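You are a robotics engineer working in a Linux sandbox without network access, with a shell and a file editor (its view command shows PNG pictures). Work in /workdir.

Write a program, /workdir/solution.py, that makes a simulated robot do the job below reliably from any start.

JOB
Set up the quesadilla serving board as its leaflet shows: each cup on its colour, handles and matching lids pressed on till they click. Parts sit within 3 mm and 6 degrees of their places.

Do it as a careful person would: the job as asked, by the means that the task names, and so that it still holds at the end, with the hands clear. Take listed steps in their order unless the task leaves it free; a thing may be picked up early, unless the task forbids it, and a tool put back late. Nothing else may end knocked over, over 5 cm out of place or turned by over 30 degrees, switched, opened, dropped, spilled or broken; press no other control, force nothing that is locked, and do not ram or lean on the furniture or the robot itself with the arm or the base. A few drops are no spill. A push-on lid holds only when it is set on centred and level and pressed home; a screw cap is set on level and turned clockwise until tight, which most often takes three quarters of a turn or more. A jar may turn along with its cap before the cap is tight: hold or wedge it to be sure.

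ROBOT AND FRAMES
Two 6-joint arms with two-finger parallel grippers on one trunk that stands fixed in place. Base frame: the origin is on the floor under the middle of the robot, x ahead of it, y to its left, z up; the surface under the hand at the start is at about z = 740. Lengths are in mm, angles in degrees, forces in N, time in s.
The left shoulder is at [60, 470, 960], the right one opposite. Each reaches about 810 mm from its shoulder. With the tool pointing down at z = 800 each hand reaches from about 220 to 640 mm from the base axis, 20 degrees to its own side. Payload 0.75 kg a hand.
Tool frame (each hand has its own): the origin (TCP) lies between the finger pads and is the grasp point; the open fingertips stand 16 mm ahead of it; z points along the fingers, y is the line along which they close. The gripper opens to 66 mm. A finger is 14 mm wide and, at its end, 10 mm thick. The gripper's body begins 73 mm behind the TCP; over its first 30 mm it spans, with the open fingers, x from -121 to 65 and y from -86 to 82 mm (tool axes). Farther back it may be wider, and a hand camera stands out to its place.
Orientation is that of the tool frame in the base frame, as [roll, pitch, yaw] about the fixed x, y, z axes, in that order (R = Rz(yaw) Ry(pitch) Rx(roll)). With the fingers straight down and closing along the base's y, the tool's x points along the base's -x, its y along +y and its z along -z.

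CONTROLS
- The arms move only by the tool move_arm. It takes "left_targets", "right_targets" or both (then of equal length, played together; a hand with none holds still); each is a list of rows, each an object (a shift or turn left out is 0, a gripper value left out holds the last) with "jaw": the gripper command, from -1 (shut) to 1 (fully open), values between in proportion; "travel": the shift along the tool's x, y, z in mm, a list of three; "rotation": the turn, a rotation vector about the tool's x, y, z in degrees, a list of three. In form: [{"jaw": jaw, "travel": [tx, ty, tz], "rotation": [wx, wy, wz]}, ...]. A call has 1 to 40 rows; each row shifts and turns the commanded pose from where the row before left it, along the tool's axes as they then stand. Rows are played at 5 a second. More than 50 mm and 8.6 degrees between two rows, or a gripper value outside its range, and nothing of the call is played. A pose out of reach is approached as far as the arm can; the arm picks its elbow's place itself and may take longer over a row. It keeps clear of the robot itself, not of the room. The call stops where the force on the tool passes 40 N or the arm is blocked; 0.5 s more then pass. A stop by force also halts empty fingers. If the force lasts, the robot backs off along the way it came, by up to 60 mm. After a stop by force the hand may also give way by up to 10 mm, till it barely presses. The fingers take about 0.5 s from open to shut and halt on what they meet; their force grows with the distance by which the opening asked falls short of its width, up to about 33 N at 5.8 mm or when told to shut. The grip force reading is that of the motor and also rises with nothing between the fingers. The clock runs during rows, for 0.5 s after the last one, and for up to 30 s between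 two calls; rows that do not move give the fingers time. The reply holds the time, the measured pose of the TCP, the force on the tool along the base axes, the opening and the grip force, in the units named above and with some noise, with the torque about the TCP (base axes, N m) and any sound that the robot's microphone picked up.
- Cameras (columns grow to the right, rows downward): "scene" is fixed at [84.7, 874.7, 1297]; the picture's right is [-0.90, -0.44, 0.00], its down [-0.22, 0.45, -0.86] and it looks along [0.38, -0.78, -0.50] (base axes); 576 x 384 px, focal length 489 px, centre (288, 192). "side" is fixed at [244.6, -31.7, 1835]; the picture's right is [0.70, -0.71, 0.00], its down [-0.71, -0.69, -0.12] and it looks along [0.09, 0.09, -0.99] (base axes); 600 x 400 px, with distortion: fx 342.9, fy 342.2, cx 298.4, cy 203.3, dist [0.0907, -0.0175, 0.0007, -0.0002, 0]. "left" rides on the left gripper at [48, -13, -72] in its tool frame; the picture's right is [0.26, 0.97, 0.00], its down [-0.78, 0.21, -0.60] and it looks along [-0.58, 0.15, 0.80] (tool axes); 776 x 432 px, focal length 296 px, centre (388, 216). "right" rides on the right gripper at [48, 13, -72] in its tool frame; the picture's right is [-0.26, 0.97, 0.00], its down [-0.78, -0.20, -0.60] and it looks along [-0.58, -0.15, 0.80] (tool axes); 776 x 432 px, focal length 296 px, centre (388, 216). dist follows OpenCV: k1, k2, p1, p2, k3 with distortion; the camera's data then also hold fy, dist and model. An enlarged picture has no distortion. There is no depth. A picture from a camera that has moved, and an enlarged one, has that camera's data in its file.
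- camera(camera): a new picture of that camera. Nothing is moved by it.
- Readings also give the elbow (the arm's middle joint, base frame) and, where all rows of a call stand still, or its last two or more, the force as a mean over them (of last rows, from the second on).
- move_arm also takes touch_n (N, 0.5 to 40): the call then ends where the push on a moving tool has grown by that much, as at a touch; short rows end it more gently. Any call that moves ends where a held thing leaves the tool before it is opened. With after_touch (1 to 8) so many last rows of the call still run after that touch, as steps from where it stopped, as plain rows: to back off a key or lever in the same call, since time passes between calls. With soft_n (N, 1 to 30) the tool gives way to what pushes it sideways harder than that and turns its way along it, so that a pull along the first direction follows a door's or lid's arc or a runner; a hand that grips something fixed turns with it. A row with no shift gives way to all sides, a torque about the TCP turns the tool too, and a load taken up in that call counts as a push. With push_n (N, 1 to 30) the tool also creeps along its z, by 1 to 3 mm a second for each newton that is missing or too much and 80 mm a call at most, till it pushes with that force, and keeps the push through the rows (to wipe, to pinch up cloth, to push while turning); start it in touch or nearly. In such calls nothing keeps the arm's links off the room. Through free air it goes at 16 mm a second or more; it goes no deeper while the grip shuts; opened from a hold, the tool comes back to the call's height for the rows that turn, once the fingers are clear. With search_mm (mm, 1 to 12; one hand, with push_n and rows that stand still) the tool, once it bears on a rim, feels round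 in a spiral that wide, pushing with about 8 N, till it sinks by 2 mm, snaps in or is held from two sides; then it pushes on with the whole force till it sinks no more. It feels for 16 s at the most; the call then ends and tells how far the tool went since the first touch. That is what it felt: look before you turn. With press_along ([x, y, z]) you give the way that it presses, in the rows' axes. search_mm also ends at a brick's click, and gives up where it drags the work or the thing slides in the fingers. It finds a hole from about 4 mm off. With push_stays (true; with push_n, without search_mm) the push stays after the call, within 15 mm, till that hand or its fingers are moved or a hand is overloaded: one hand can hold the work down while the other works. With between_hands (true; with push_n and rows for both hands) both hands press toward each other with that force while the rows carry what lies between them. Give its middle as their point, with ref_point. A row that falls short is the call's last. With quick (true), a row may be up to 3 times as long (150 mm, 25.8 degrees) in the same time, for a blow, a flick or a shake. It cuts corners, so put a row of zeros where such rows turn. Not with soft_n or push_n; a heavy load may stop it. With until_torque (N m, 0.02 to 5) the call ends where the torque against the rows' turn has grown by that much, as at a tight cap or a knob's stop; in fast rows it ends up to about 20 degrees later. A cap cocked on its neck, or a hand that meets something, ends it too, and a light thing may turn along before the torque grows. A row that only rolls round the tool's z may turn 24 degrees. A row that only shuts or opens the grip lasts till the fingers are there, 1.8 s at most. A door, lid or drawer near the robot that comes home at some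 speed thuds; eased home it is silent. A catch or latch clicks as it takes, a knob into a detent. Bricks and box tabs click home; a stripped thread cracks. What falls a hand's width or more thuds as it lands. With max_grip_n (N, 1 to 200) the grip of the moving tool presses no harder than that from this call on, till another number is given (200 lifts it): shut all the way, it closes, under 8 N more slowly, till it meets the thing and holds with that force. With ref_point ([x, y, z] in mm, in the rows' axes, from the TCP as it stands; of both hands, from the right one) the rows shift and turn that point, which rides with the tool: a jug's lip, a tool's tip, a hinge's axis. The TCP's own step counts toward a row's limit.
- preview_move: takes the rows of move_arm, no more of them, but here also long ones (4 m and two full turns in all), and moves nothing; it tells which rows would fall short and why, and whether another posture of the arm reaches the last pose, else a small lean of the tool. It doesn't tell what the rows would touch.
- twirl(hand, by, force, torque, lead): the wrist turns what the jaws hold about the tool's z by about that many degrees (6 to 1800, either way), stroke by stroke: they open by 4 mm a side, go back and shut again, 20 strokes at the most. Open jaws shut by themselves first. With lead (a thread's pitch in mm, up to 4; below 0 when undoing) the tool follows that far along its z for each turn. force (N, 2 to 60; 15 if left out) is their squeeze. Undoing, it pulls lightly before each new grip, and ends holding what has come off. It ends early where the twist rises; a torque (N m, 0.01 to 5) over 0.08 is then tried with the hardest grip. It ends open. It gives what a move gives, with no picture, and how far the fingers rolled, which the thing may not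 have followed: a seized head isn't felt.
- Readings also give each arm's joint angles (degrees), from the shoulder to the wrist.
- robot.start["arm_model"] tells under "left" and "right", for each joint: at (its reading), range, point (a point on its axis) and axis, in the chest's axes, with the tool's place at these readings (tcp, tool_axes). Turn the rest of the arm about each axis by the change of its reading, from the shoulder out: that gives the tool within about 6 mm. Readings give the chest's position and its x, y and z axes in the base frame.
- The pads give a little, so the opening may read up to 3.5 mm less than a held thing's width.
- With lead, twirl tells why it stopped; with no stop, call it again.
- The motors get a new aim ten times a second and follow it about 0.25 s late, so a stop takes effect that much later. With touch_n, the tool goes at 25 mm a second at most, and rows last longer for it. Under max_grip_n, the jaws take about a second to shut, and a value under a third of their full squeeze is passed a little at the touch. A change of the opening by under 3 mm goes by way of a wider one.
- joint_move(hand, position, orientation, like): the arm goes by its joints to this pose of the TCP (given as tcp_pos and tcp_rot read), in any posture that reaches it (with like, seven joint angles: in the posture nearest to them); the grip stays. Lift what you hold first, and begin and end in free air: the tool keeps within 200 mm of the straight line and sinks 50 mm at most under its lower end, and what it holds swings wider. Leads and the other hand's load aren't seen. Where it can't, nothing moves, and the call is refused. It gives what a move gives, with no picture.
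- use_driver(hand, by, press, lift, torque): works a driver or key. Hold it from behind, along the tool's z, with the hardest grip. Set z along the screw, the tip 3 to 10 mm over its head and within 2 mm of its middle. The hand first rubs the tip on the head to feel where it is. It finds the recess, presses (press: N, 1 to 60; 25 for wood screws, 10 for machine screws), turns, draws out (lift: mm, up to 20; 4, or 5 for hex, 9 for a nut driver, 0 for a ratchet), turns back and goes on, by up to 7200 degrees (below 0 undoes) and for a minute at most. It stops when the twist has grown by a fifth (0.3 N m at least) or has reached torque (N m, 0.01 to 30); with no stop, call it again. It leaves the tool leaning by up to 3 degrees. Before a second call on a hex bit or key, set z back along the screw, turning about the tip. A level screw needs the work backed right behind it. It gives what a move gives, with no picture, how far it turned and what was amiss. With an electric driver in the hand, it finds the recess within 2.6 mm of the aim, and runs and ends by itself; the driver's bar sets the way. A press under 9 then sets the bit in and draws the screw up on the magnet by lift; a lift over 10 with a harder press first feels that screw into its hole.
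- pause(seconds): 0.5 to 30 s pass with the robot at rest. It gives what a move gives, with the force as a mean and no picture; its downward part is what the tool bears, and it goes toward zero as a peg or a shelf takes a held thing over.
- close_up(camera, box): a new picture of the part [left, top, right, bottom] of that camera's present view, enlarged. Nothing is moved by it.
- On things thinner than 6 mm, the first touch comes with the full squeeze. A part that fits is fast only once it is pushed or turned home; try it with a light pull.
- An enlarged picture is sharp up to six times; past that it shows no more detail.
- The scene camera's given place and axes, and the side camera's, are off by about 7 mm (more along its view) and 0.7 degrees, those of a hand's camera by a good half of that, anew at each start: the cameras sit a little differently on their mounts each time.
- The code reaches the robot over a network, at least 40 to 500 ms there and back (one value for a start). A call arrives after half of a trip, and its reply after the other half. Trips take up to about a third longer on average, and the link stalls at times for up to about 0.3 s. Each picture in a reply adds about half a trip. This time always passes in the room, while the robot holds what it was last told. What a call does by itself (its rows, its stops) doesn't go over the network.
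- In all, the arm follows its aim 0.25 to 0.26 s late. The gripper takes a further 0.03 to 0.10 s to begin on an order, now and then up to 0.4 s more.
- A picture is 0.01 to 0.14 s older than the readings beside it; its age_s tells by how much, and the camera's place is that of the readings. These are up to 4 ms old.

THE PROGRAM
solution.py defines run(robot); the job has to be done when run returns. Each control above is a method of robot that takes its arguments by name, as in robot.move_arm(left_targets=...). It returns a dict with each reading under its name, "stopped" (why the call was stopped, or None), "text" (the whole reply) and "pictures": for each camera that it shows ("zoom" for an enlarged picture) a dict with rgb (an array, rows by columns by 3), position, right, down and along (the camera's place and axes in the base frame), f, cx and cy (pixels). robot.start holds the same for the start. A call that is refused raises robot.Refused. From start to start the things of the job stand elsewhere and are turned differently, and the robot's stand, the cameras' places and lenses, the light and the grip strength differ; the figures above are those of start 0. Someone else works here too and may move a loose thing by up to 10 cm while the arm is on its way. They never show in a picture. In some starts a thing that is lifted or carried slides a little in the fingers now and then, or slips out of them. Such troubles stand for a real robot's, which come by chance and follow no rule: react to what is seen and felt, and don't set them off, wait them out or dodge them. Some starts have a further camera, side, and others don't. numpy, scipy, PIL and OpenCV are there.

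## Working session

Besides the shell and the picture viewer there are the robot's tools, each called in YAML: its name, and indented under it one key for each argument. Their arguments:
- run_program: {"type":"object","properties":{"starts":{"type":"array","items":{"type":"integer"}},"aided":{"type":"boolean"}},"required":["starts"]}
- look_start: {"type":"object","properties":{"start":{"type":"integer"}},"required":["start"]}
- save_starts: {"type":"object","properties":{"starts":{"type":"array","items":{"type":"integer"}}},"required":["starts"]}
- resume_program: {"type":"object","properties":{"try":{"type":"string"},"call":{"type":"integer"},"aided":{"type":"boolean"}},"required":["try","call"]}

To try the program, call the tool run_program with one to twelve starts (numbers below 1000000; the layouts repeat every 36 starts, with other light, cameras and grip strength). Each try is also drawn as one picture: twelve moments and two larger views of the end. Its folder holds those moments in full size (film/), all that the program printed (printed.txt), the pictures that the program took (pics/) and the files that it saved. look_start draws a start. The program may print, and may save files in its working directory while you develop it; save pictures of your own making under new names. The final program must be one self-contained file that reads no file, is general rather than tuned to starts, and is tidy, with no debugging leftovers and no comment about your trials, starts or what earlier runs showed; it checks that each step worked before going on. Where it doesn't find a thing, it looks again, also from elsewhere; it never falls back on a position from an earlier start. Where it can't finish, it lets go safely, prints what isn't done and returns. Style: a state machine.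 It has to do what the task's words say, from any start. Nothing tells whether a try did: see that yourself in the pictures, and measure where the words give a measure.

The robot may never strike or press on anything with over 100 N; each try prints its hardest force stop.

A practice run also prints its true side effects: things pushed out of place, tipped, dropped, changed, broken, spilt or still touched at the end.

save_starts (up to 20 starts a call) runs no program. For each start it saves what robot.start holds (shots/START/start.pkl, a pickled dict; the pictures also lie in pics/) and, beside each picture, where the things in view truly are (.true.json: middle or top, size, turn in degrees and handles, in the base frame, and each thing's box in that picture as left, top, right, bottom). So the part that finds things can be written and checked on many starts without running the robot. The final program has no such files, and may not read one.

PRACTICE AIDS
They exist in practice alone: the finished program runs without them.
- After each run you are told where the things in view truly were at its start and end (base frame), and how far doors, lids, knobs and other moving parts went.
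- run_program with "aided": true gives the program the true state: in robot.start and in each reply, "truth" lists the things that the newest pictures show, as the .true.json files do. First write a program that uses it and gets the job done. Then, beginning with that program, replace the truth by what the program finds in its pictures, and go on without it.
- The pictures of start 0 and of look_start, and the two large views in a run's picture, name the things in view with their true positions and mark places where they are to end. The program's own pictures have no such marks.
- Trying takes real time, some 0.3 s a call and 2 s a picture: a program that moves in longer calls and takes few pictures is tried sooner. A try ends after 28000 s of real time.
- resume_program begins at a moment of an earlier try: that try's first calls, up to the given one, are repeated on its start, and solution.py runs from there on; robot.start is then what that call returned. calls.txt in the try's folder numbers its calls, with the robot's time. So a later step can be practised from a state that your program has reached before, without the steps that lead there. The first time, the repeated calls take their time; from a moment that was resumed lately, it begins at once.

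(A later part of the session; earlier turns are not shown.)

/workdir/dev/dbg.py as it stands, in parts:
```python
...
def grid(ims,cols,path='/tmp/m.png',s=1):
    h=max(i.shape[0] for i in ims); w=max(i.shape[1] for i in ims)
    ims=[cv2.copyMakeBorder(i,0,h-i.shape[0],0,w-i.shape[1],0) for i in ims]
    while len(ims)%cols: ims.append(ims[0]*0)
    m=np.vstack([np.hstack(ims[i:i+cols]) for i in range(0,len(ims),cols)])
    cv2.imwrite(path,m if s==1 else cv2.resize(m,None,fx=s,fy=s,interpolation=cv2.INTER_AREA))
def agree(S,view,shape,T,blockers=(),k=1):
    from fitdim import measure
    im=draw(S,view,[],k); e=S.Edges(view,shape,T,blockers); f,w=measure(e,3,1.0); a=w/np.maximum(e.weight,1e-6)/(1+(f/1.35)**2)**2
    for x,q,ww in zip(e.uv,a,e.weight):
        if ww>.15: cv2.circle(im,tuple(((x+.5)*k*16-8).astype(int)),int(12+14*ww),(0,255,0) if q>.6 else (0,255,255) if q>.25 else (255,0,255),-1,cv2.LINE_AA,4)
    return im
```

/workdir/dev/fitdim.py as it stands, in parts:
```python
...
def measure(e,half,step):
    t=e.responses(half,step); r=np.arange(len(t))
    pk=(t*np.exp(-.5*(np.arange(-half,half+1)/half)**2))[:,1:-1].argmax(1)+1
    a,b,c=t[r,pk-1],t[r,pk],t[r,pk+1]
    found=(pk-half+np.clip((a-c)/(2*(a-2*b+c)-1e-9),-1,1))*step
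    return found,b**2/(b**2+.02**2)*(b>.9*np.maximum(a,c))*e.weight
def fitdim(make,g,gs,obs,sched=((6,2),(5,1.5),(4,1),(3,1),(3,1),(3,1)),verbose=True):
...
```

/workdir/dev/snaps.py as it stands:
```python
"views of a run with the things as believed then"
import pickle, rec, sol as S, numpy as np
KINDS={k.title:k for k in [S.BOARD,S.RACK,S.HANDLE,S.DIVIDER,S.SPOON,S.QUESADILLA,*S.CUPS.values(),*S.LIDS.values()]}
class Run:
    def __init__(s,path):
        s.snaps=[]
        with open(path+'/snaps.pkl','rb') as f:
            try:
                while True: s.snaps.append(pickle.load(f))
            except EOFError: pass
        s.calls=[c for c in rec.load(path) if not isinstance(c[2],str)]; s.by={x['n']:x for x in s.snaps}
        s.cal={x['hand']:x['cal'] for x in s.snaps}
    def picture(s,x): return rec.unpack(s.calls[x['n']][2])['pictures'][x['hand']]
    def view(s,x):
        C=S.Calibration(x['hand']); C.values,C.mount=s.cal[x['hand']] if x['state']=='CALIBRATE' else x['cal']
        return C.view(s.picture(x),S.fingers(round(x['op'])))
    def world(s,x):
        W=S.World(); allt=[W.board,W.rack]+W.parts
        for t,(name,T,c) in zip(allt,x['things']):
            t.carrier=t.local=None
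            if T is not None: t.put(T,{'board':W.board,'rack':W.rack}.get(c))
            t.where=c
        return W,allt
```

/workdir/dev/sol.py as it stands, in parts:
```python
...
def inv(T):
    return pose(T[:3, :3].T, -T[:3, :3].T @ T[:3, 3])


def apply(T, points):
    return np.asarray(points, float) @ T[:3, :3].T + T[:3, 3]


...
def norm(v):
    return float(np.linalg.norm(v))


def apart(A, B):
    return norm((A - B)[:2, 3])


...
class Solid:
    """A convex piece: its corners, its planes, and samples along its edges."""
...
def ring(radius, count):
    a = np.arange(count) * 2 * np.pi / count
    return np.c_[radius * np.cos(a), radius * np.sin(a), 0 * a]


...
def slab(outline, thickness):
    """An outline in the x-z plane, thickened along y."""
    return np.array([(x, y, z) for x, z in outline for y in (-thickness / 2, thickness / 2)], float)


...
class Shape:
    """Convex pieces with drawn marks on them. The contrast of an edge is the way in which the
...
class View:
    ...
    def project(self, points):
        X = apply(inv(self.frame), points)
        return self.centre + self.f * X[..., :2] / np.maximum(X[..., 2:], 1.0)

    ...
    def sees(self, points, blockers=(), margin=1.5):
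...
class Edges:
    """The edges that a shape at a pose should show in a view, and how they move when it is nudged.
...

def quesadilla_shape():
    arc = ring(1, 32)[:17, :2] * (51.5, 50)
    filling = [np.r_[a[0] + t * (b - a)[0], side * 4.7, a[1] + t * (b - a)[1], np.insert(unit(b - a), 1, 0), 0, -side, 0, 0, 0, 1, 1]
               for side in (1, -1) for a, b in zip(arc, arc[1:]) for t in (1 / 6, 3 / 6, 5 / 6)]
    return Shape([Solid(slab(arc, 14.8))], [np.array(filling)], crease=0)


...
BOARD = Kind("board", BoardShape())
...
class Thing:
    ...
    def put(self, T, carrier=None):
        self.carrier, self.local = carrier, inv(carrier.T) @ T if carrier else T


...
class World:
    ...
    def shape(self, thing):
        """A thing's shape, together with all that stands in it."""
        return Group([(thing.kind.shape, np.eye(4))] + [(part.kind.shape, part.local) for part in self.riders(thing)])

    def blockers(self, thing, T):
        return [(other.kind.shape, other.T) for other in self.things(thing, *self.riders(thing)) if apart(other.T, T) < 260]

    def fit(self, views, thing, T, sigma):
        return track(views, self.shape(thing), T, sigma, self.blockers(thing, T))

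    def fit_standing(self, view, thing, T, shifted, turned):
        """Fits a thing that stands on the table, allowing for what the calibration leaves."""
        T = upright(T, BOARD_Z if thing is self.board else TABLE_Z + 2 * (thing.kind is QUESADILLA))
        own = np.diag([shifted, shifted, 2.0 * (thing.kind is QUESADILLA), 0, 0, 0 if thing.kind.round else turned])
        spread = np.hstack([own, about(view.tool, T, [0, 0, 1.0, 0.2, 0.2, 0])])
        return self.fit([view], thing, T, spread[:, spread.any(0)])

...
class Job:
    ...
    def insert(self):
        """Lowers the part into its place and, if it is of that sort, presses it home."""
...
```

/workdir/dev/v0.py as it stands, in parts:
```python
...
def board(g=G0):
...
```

View /tmp/m.png

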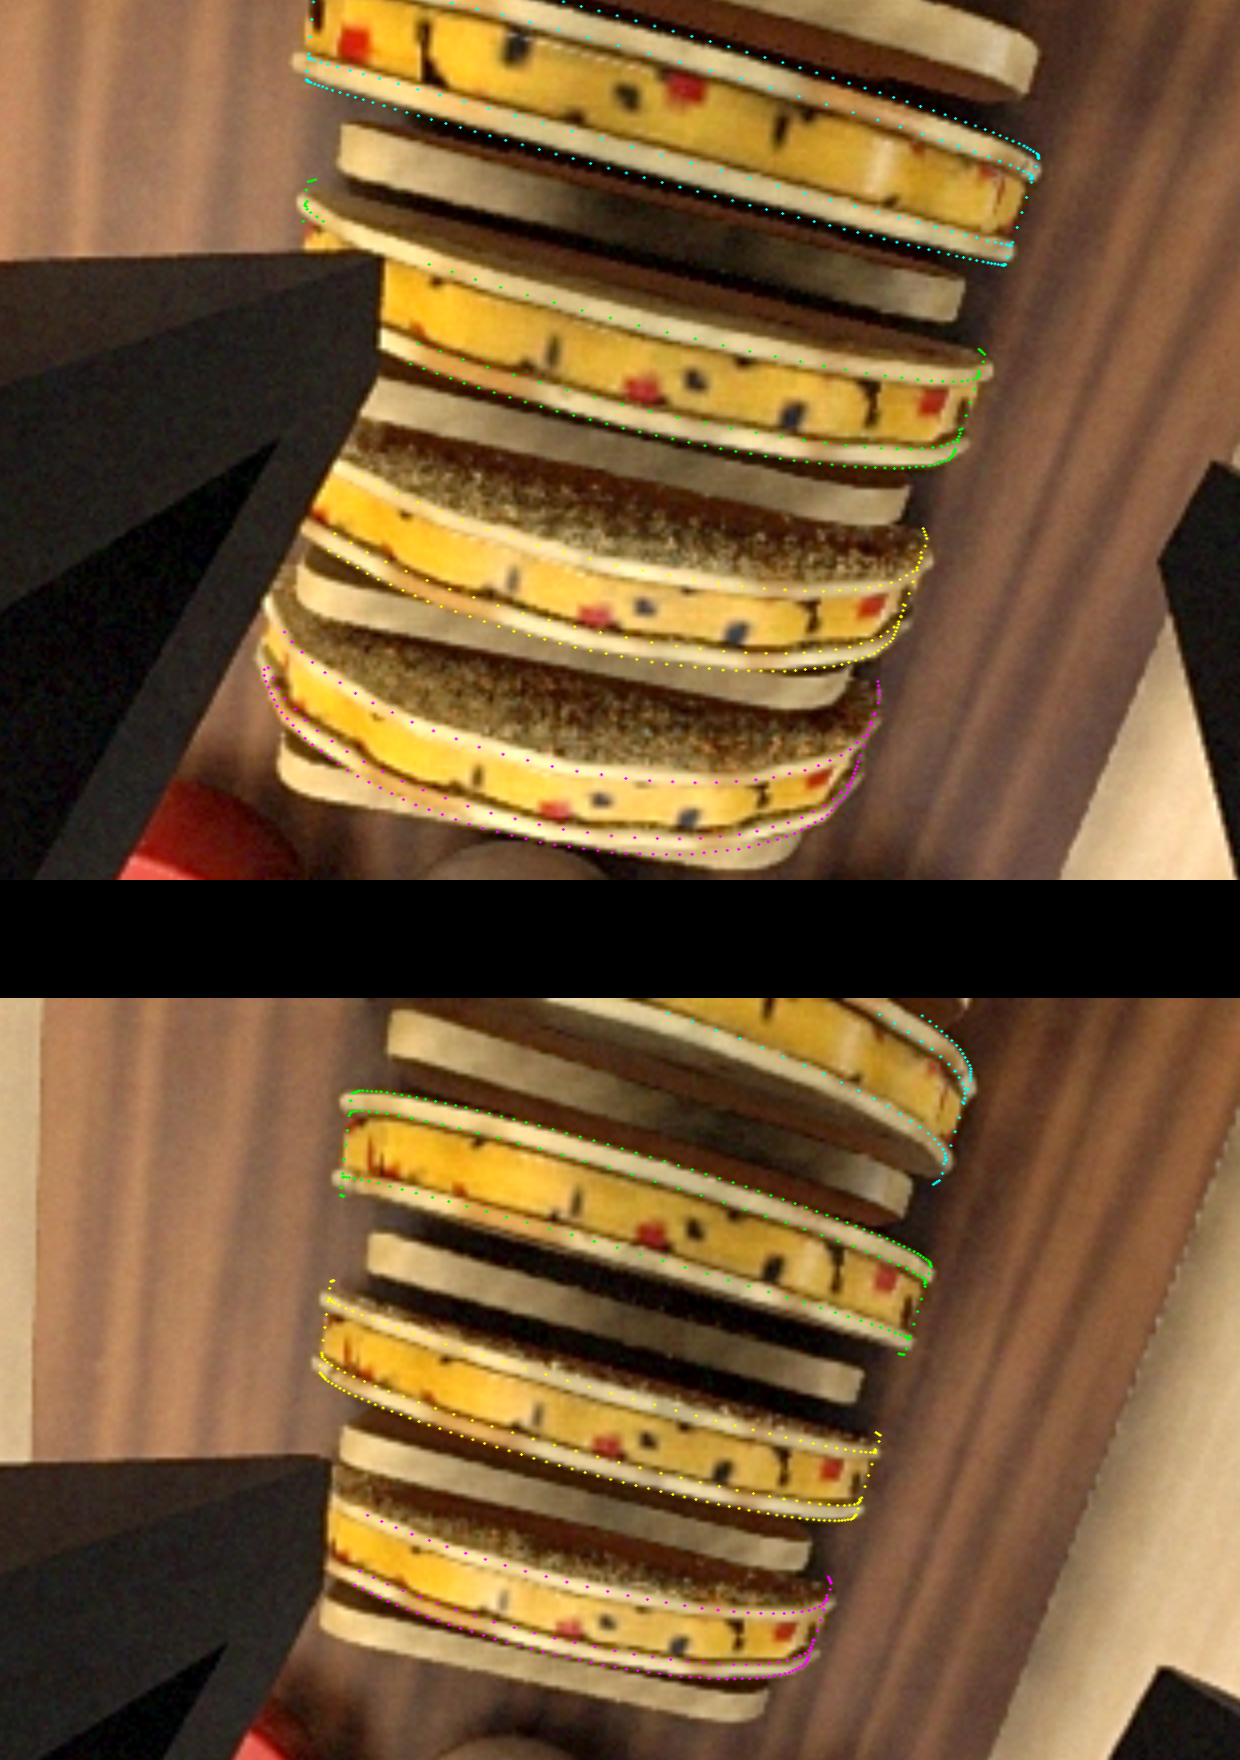

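```bash
cd /workdir/dev; cat > /tmp/v6.py <<'E'
import sys; sys.path.insert(0,'/workdir/dev')
import snaps, sol as S, dbg, numpy as np, cv2, pickle
from fitdim import fitdim
np.set_printoptions(suppress=True,precision=1,linewidth=200)
obs=[]
for run in ('018_start9','018_start1','017_start5'):
  R=snaps.Run('/workdir/runs/'+run)
  for x in R.snaps:
    if x['state'] not in ('CHECK',): continue
    W,allt=R.world(x)
    q=[p for p in allt if p.kind is S.QUESADILLA and p.where=='board']
    if not q or allt[x['part']].kind is not S.QUESADILLA: continue
    v=R.view(x); f=W.fit_standing(v,W.board,W.board.T,2,1); W.board.put(f.T)
    for p in q:
        c=S.apply(p.T,[(-52,0,10),(52,0,10),(0,0,50)]); e=S.apply(S.inv(p.T),v.eye)
        if v.sees(c).all() and abs(e[1])<70 and abs(e[0])<60:
            f=W.fit([v],p,p.T,[3,3,.3,.5,0,2.5])
            obs.append(dict(views=[(v,0)],T=f.T,sigma=[2,1,.3,.5,.01,1],blockers=W.blockers(p,p.T),e=e,n=(run,x['n'],p.local[0,3].round()),B=W.board.T))
print(len(obs))
def make(g,a):
    arc=S.ring(1,32)[:17,:2]
    t=(g['yo']-g['yi']); c=(g['yo']+g['yi'])/2
    tort=[S.Solid(S.slab(arc*(g['a'],g['b']),t)+(0,s*c,0)) for s in (1,-1)]
    return S.Shape(tort+[S.Solid(S.slab(arc*(g['fa'],g['fb']),2*g['yi']))],crease=.5)
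g=dict(a=52.3,b=51,fa=50.5,fb=49.5,yo=7.4,yi=4.7)
gs={k:1 for k in g}
g=fitdim(make,g,gs,obs,sched=((3,1),(3,1),(3,1),(3,1),(3,1)))
ims=[]
sh=make(g,0)
for o in obs: print(o['n'],o['e'],o['d'],S.apply(S.inv(o['B']),o['fit'][:3,3]))
for o in obs[::max(1,len(obs)//10)][:10]:
    v=o['views'][0][0]; im=dbg.agree(S,v,sh,o['fit'],o['blockers'],k=4); c=(v.project(S.apply(o['fit'],[(0,0,25)]))[0]*4).astype(int)
    im=cv2.copyMakeBorder(im,500,500,500,500,0); ims.append(im[c[1]+350:c[1]+650,c[0]+80:c[0]+920])
dbg.grid(ims,2)
E
python /tmp/v6.py
```

```text
31
{'a': 52.06, 'b': 51.07, 'fa': 50.87, 'fb': 48.98, 'yo': 7.19, 'yi': 4.65} rms 0.43 in 0.77
{'a': 51.97, 'b': 50.94, 'fa': 51.05, 'fb': 49.04, 'yo': 7.06, 'yi': 4.61} rms 0.42 in 0.78
{'a': 51.93, 'b': 50.9, 'fa': 51.12, 'fb': 48.99, 'yo': 6.99, 'yi': 4.58} rms 0.41 in 0.79
{'a': 51.92, 'b': 50.8, 'fa': 51.14, 'fb': 49.21, 'yo': 6.94, 'yi': 4.55} rms 0.41 in 0.79
{'a': 51.92, 'b': 50.76, 'fa': 51.15, 'fb': 49.14, 'yo': 6.91, 'yi': 4.54} rms 0.41 in 0.79
sd {'a': 0.05, 'b': 0.26, 'fa': 0.07, 'fb': 0.58, 'yo': 0.01, 'yi': 0.01}
('018_start9', 641, np.float64(-10.0)) [-20.1  14.1 194.1] [-0.1 -0.4 -0.  -0.1 -0.   0.1] [-10.7   1.2  -0.1]
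('018_start9', 668, np.float64(-39.0)) [ -9.2  -0.5 190.5] [-0.2  0.5 -0.1 -0.1  0.  -0.2] [-39.2   1.1  -0.2]
('018_start9', 696, np.float64(-68.0)) [ -2.6  -5.8 190.6] [-0.2  0.   0.   0.  -0.  -0. ] [-68.7   0.8  -0.2]
('018_start9', 722, np.float64(-69.0)) [ 52.5  21.3 192. ] [-0.5 -0.3 -0.  -0.2 -0.  -0.1] [-68.4   0.6  -0.5]
('018_start9', 748, np.float64(-97.0)) [ -1.4  -4.2 190.8] [-0.3  0.  -0.1 -0.   0.  -0. ] [-96.7  -1.2  -0.2]
('018_start9', 754, np.float64(-39.0)) [ -9.4  18.9 240.3] [-0.3 -0.3 -0.   0.  -0.  -0. ] [-39.6   1.1  -0.2]
('018_start9', 754, np.float64(-69.0)) [ -9.1 -10.1 240.6] [-0.3  0.2  0.   0.  -0.  -0. ] [-68.8   0.9  -0.4]
('018_start9', 756, np.float64(-39.0)) [-18.8  30.1 291.1] [ 0.3 -0.2 -0.   0.  -0.   0.2] [-39.4   1.1  -0.2]
('018_start9', 756, np.float64(-11.0)) [-18.   60.6 291.1] [ 0.4 -0.1 -0.1 -0.1  0.   0.1] [-10.7   1.6  -0.7]
('018_start9', 756, np.float64(-69.0)) [-18.4   1.3 291.4] [-0.1 -0.   0.  -0.1 -0.   0. ] [-68.6   0.6  -0.4]
('018_start1', 571, np.float64(-10.0)) [  8.  -15.8 206.4] [ 0.4  0.3 -0.   0.1  0.  -0.1] [-11.1   0.1  -0.1]
('018_start1', 573, np.float64(-10.0)) [ 30.7 -64.1 180.9] [-0.2 -0.3 -0.2 -0.2 -0.   0.4] [-11.1   0.4  -0.3]
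('018_start1', 610, np.float64(-39.0)) [-25.2  48.2 188.3] [ 0.1 -0.1 -0.1  0.1 -0.  -0.1] [-39.7  -0.7  -0.1]
('018_start1', 635, np.float64(-69.0)) [-22.6  40.4 184.4] [-0.2 -0.1 -0.1  0.  -0.  -0.3] [-69.1  -1.4  -0.1]
('018_start1', 675, np.float64(-69.0)) [-13.1  53.9 191.4] [ 0.1  0.1 -0.1  0.  -0.  -0.1] [-68.9  -1.5  -0.7]
('018_start1', 675, np.float64(-98.0)) [-15.2  24.6 191.1] [-0.1 -0.3 -0.1  0.  -0.   0. ] [-98.   -3.3  -0.2]
('018_start1', 716, np.float64(-69.0)) [-12.1  54.1 193.4] [ 0.1  0.2 -0.2  0.  -0.  -0.1] [-68.   -1.5  -0.8]
('018_start1', 716, np.float64(-97.0)) [-15.9  24.8 193. ] [-0.2 -0.2 -0.  -0.1 -0.  -0.2] [-98.   -0.5  -0.1]
('018_start1', 725, np.float64(-40.0)) [-16.3 -10.3 239.9] [-0.3  0.3 -0.   0.  -0.  -0.1] [-39.7  -1.3  -0.5]
('018_start1', 725, np.float64(-69.0)) [-16.1 -40.4 239.9] [-0.1  0.2 -0.   0.   0.   0. ] [-68.4  -1.6  -0.6]
('018_start1', 727, np.float64(-40.0)) [-33.1 -28.9 291. ] [-0.1  0.2 -0.  -0.1 -0.  -0. ] [-39.7  -0.9  -0.5]
('018_start1', 727, np.float64(-69.0)) [-32.8 -59.2 291. ] [-0.   0.1 -0.   0.  -0.  -0. ] [-68.4  -1.8  -0.5]
('017_start5', 740, np.float64(-10.0)) [ -1.9  -4.  194.7] [-0.4  0.   0.2  0.   0.  -0. ] [-9.9 -2.3  0.1]
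('017_start5', 767, np.float64(-40.0)) [ -1.7  -3.8 193. ] [-0.3  0.   0.2  0.1 -0.   0. ] [-39.5  -0.9   0.2]
('017_start5', 796, np.float64(-69.0)) [ -1.3  -3.7 193. ] [-0.3  0.1  0.2  0.1  0.   0. ] [-68.4  -1.4   0.1]
('017_start5', 826, np.float64(-98.0)) [ -3.1  -2.1 193.1] [-0.2 -0.1  0.2  0.1 -0.  -0. ] [-96.9  -1.1   0.3]
('017_start5', 832, np.float64(-40.0)) [ -1.8   9.7 243.8] [-0.4 -0.1  0.1 -0.  -0.  -0. ] [-39.5  -0.9  -0.1]
('017_start5', 832, np.float64(-68.0)) [ -2.1 -19.1 244.2] [-0.3  0.2  0.1  0.   0.   0.1] [-68.6  -1.4  -0.3]
('017_start5', 834, np.float64(-10.0)) [  3.4  41.3 292.1] [-0.4 -0.   0.  -0.2 -0.  -0.3] [-9.6 -2.1 -0.3]
('017_start5', 834, np.float64(-40.0)) [  2.1  11.2 292.2] [-0.2 -0.1  0.  -0.1 -0.  -0.1] [-39.4  -1.   -0.1]
('017_start5', 834, np.float64(-68.0)) [  1.8 -17.6 292.5] [-0.1  0.1  0.   0.  -0.  -0. ] [-68.4  -1.4  -0.3]
```

View /tmp/m.png

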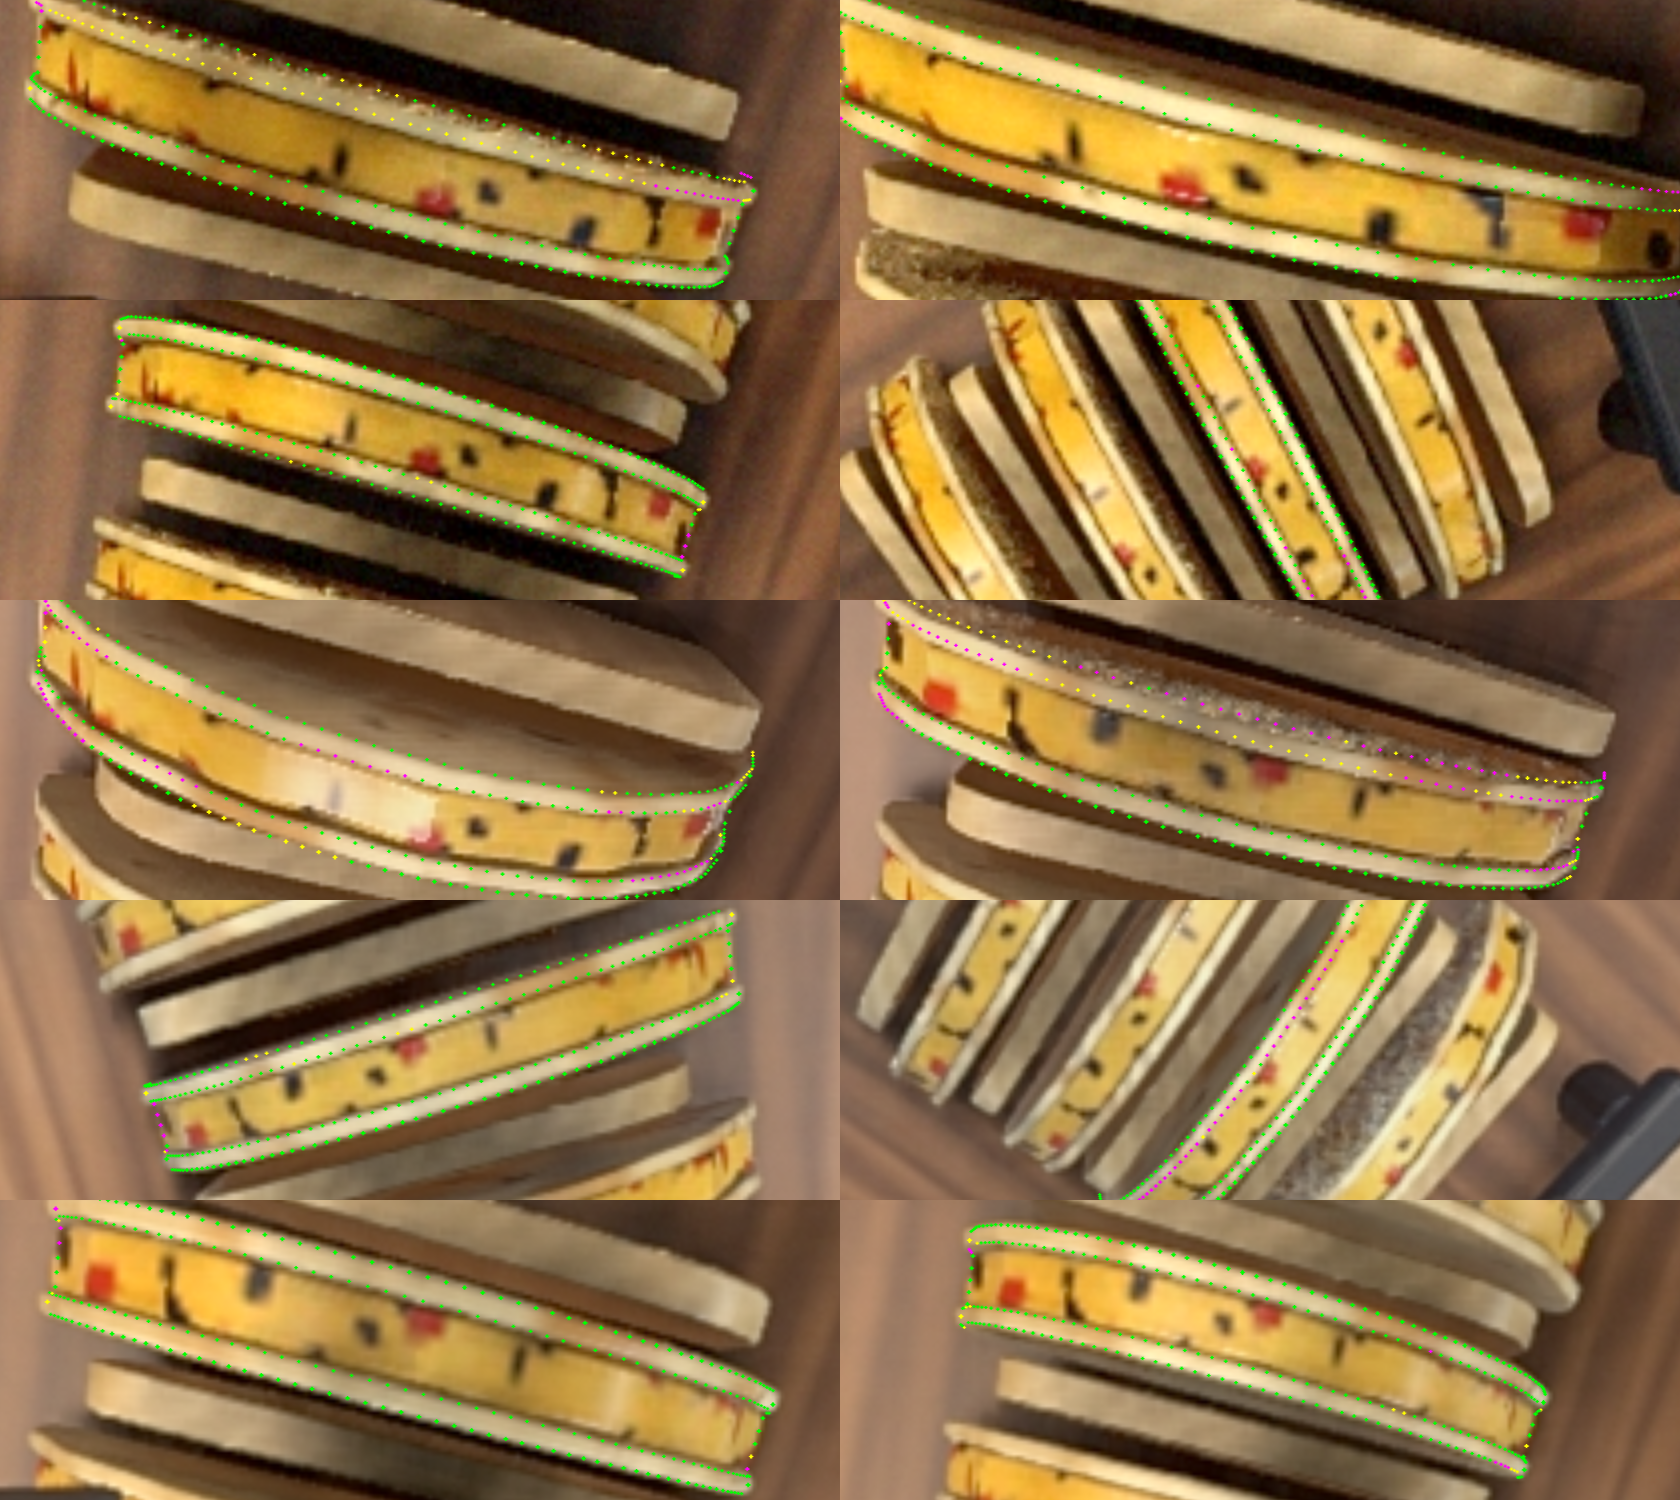

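```bash
cd /workdir/runs; ls 018_start1/film; python - <<'E'
import cv2,sys
sys.path.insert(0,'/workdir/dev'); import dbg
ims=[cv2.resize(cv2.imread(f'{r}/film.png')[700:930,20:620],None,fx=2.3,fy=2.3,interpolation=cv2.INTER_CUBIC) for r in ('018_start1','017_start5')]
dbg.grid(ims,1)
E
```

```text
00_0s.png
01_48s.png
02_79s.png
03_158s.png
04_228s.png
05_315s.png
06_399s.png
07_571s.png
08_786s.png
09_1030s.png
10_1144s.png
11_1319s.png
```

View /tmp/m.png

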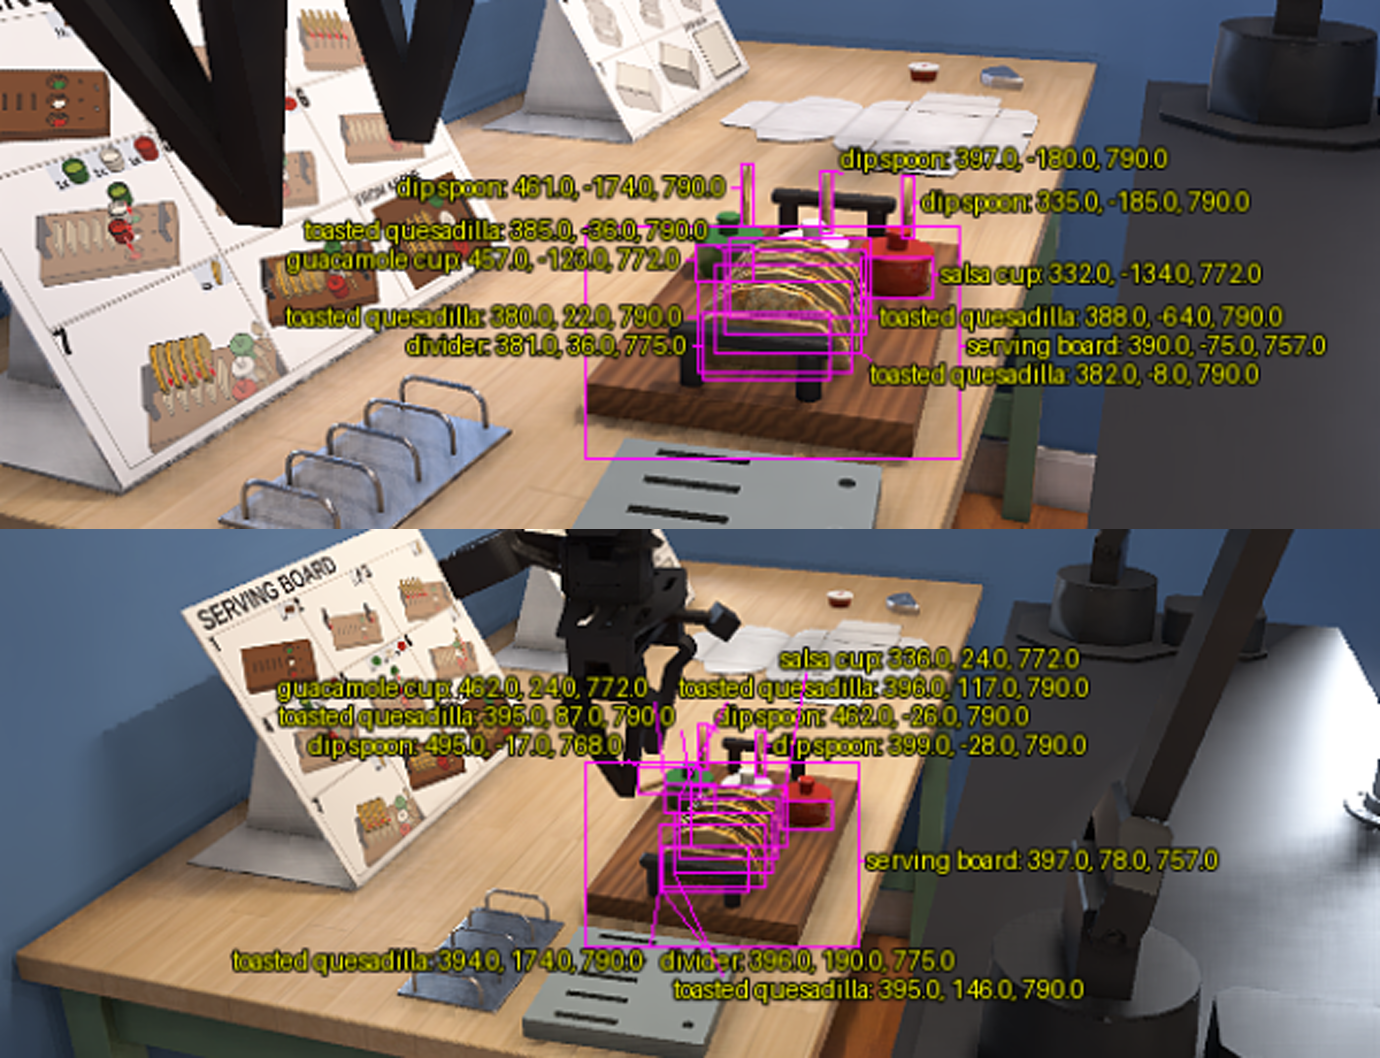

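```bash
cd /workdir/dev; cat > /tmp/v7.py <<'E'
import sys; sys.path.insert(0,'/workdir/dev')
import snaps, sol as S, dbg, numpy as np, cv2, pickle
from fitdim import measure
np.set_printoptions(suppress=True,precision=1,linewidth=200)
ims=[]
for run,ns in (('018_start9',(641,748,754,756)),('018_start1',(571,716,725,727)),('017_start5',(740,826,832,834))):
  R=snaps.Run('/workdir/runs/'+run)
  for n in ns:
    x=R.by[n]; W,allt=R.world(x); v=R.view(x); f=W.fit_standing(v,W.board,W.board.T,2,1); W.board.put(f.T); B=f.T
    riders=W.riders(W.board); bl=[(p.kind.shape,p.T) for p in riders]
    e=S.Edges(v,S.BOARD.shape,B,bl); fo,w=measure(e,4,1); m=e.marks
    def res(e,fo,w,sel,T):
        j=(e.jacobian[:,:3]@(S.inv(T)@B)[:3,:3])[:,1]; s=sel&(np.abs(j)>.5*np.linalg.norm(e.jacobian[:,:3],axis=1))&(w>.1)
        return '%4.1f(%2d)'%(np.median(fo[s]/j[s]),s.sum()) if s.sum()>2 else '   -    '
    out=['edge-',res(e,fo,w,m[:,1]<-99,B),'edge+',res(e,fo,w,m[:,1]>99,B),'holes',res(e,fo,w,(np.abs(m[:,1])<99)&(np.abs(m[:,0])<159),B)]
    for name in ('divider','handle','quesadilla','lid'):
        r=[]
        for p in riders:
            if p.kind.name!=name: continue
            L=min((l for st in S.LEAFLET_STEPS for k,l in st if k is p.kind),key=lambda l:S.apart(l,p.local))
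            T=B@L if name!='quesadilla' else p.T
            e=S.Edges(v,p.kind.shape,T,[(o.kind.shape,o.T) for o in riders if o is not p])
            if len(e.uv)<3: continue
            fo,w=measure(e,4,1); j=(e.jacobian[:,:3]@(S.inv(T)@B)[:3,:3])[:,1]; s=(np.abs(j)>.7*np.linalg.norm(e.jacobian[:,:3],axis=1))&(w>.1)
            side=S.apply(S.inv(B)@T,e.marks[:,:3])[:,1]-L[1,3]
            r+=[(a,b) for a,b in zip(side[s],(fo/j)[s])]
        r=np.array(r).reshape(-1,2)
        out+=[name[:4]]+['%4.1f(%2d)'%(np.median(r[s,1]),s.sum()) if s.sum()>2 else '   -    ' for s in (r[:,0]<-10,r[:,0]>10)]
    print(run[4:],n,*out)
    if n in (754,725,832): ims.append(dbg.agree(S,v,W.shape(W.board),B))
dbg.grid(ims,2)
E
python /tmp/v7.py
```

```text
start9 641 edge-  0.1( 9) edge+ -0.2(29) holes -0.1(14) divi  0.4(15) -0.9( 8) hand -0.1(38) -0.0(36) ques  1.6( 6)  1.0( 8) lid  0.7(36)  0.5(50)
start9 748 edge-  0.9( 9) edge+ -0.1(40) holes  0.3(15) divi  0.1(16) -0.6(19) hand -0.2(39)  0.1(59) ques  0.9(25) -1.0(89) lid  0.5(36)  0.5(53)
start9 754 edge-  0.2(11) edge+ -0.1(42) holes  0.2(14) divi -0.3(12) -0.1(22) hand -0.2(38) -0.2(38) ques  0.0(15) -0.8(74) lid  0.2(42)  0.5(56)
start9 756 edge-  0.0(26) edge+ -0.1(48) holes  0.3(17) divi  0.0(25) -0.2(22) hand    -      0.1(25) ques  0.1(41) -1.0(68) lid  0.2(49)  0.7(38)
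start1 571 edge-  0.2(26) edge+ -0.6(10) holes  0.1(15) divi  0.1(23)  0.2(60) hand -0.1(13) -0.0(55) ques  1.1(11) -0.9(13) lid  0.6(51)  0.2(56)
start1 716 edge-  0.8(12) edge+ -0.3(43) holes -0.1(20) divi  0.1(22) -0.7(26) hand -0.1(41) -0.2(47) ques  0.2(43) -1.0(95) lid  0.9(30)  0.4(60)
start1 725 edge-  0.5(13) edge+  0.2(31) holes    -     divi  0.1(26) -0.2(20) hand  0.3(29)  0.2(34) ques -0.2(40) -1.6(68) lid    -        -    
start1 727 edge-  0.4(10) edge+ -0.2(48) holes  1.0( 9) divi -0.6(31) -0.1(19) hand  0.3(31)  0.0(32) ques  0.7(63) -1.7(65) lid  0.7(26)  0.1(45)
start5 740 edge-  0.0( 9) edge+ -0.6(24) holes  1.0(12) divi -0.8( 7) -0.6(30) hand  0.1(38)  0.1(38) ques -0.6(12) -2.0(11) lid  0.1(45)  0.0(53)
start5 826 edge-  0.3(10) edge+ -0.3(37) holes  0.1(24) divi -0.6(12) -0.3(26) hand  0.6(39)  0.2(47) ques -0.0(25) -0.8(91) lid  0.4(35) -0.2(65)
start5 832 edge-  0.0(12) edge+ -0.4(44) holes  0.9(30) divi -0.7(20)  0.1(20) hand  0.1(38) -0.1(38) ques -0.5(23) -0.6(69) lid  0.1(42)  0.0(74)
start5 834 edge-  0.1(24) edge+ -0.4(50) holes  1.3(11) divi -0.6(18)  0.2(35) hand    -     -0.4(24) ques  0.3(36) -1.0(59) lid -0.0(49)  0.1(47)
```

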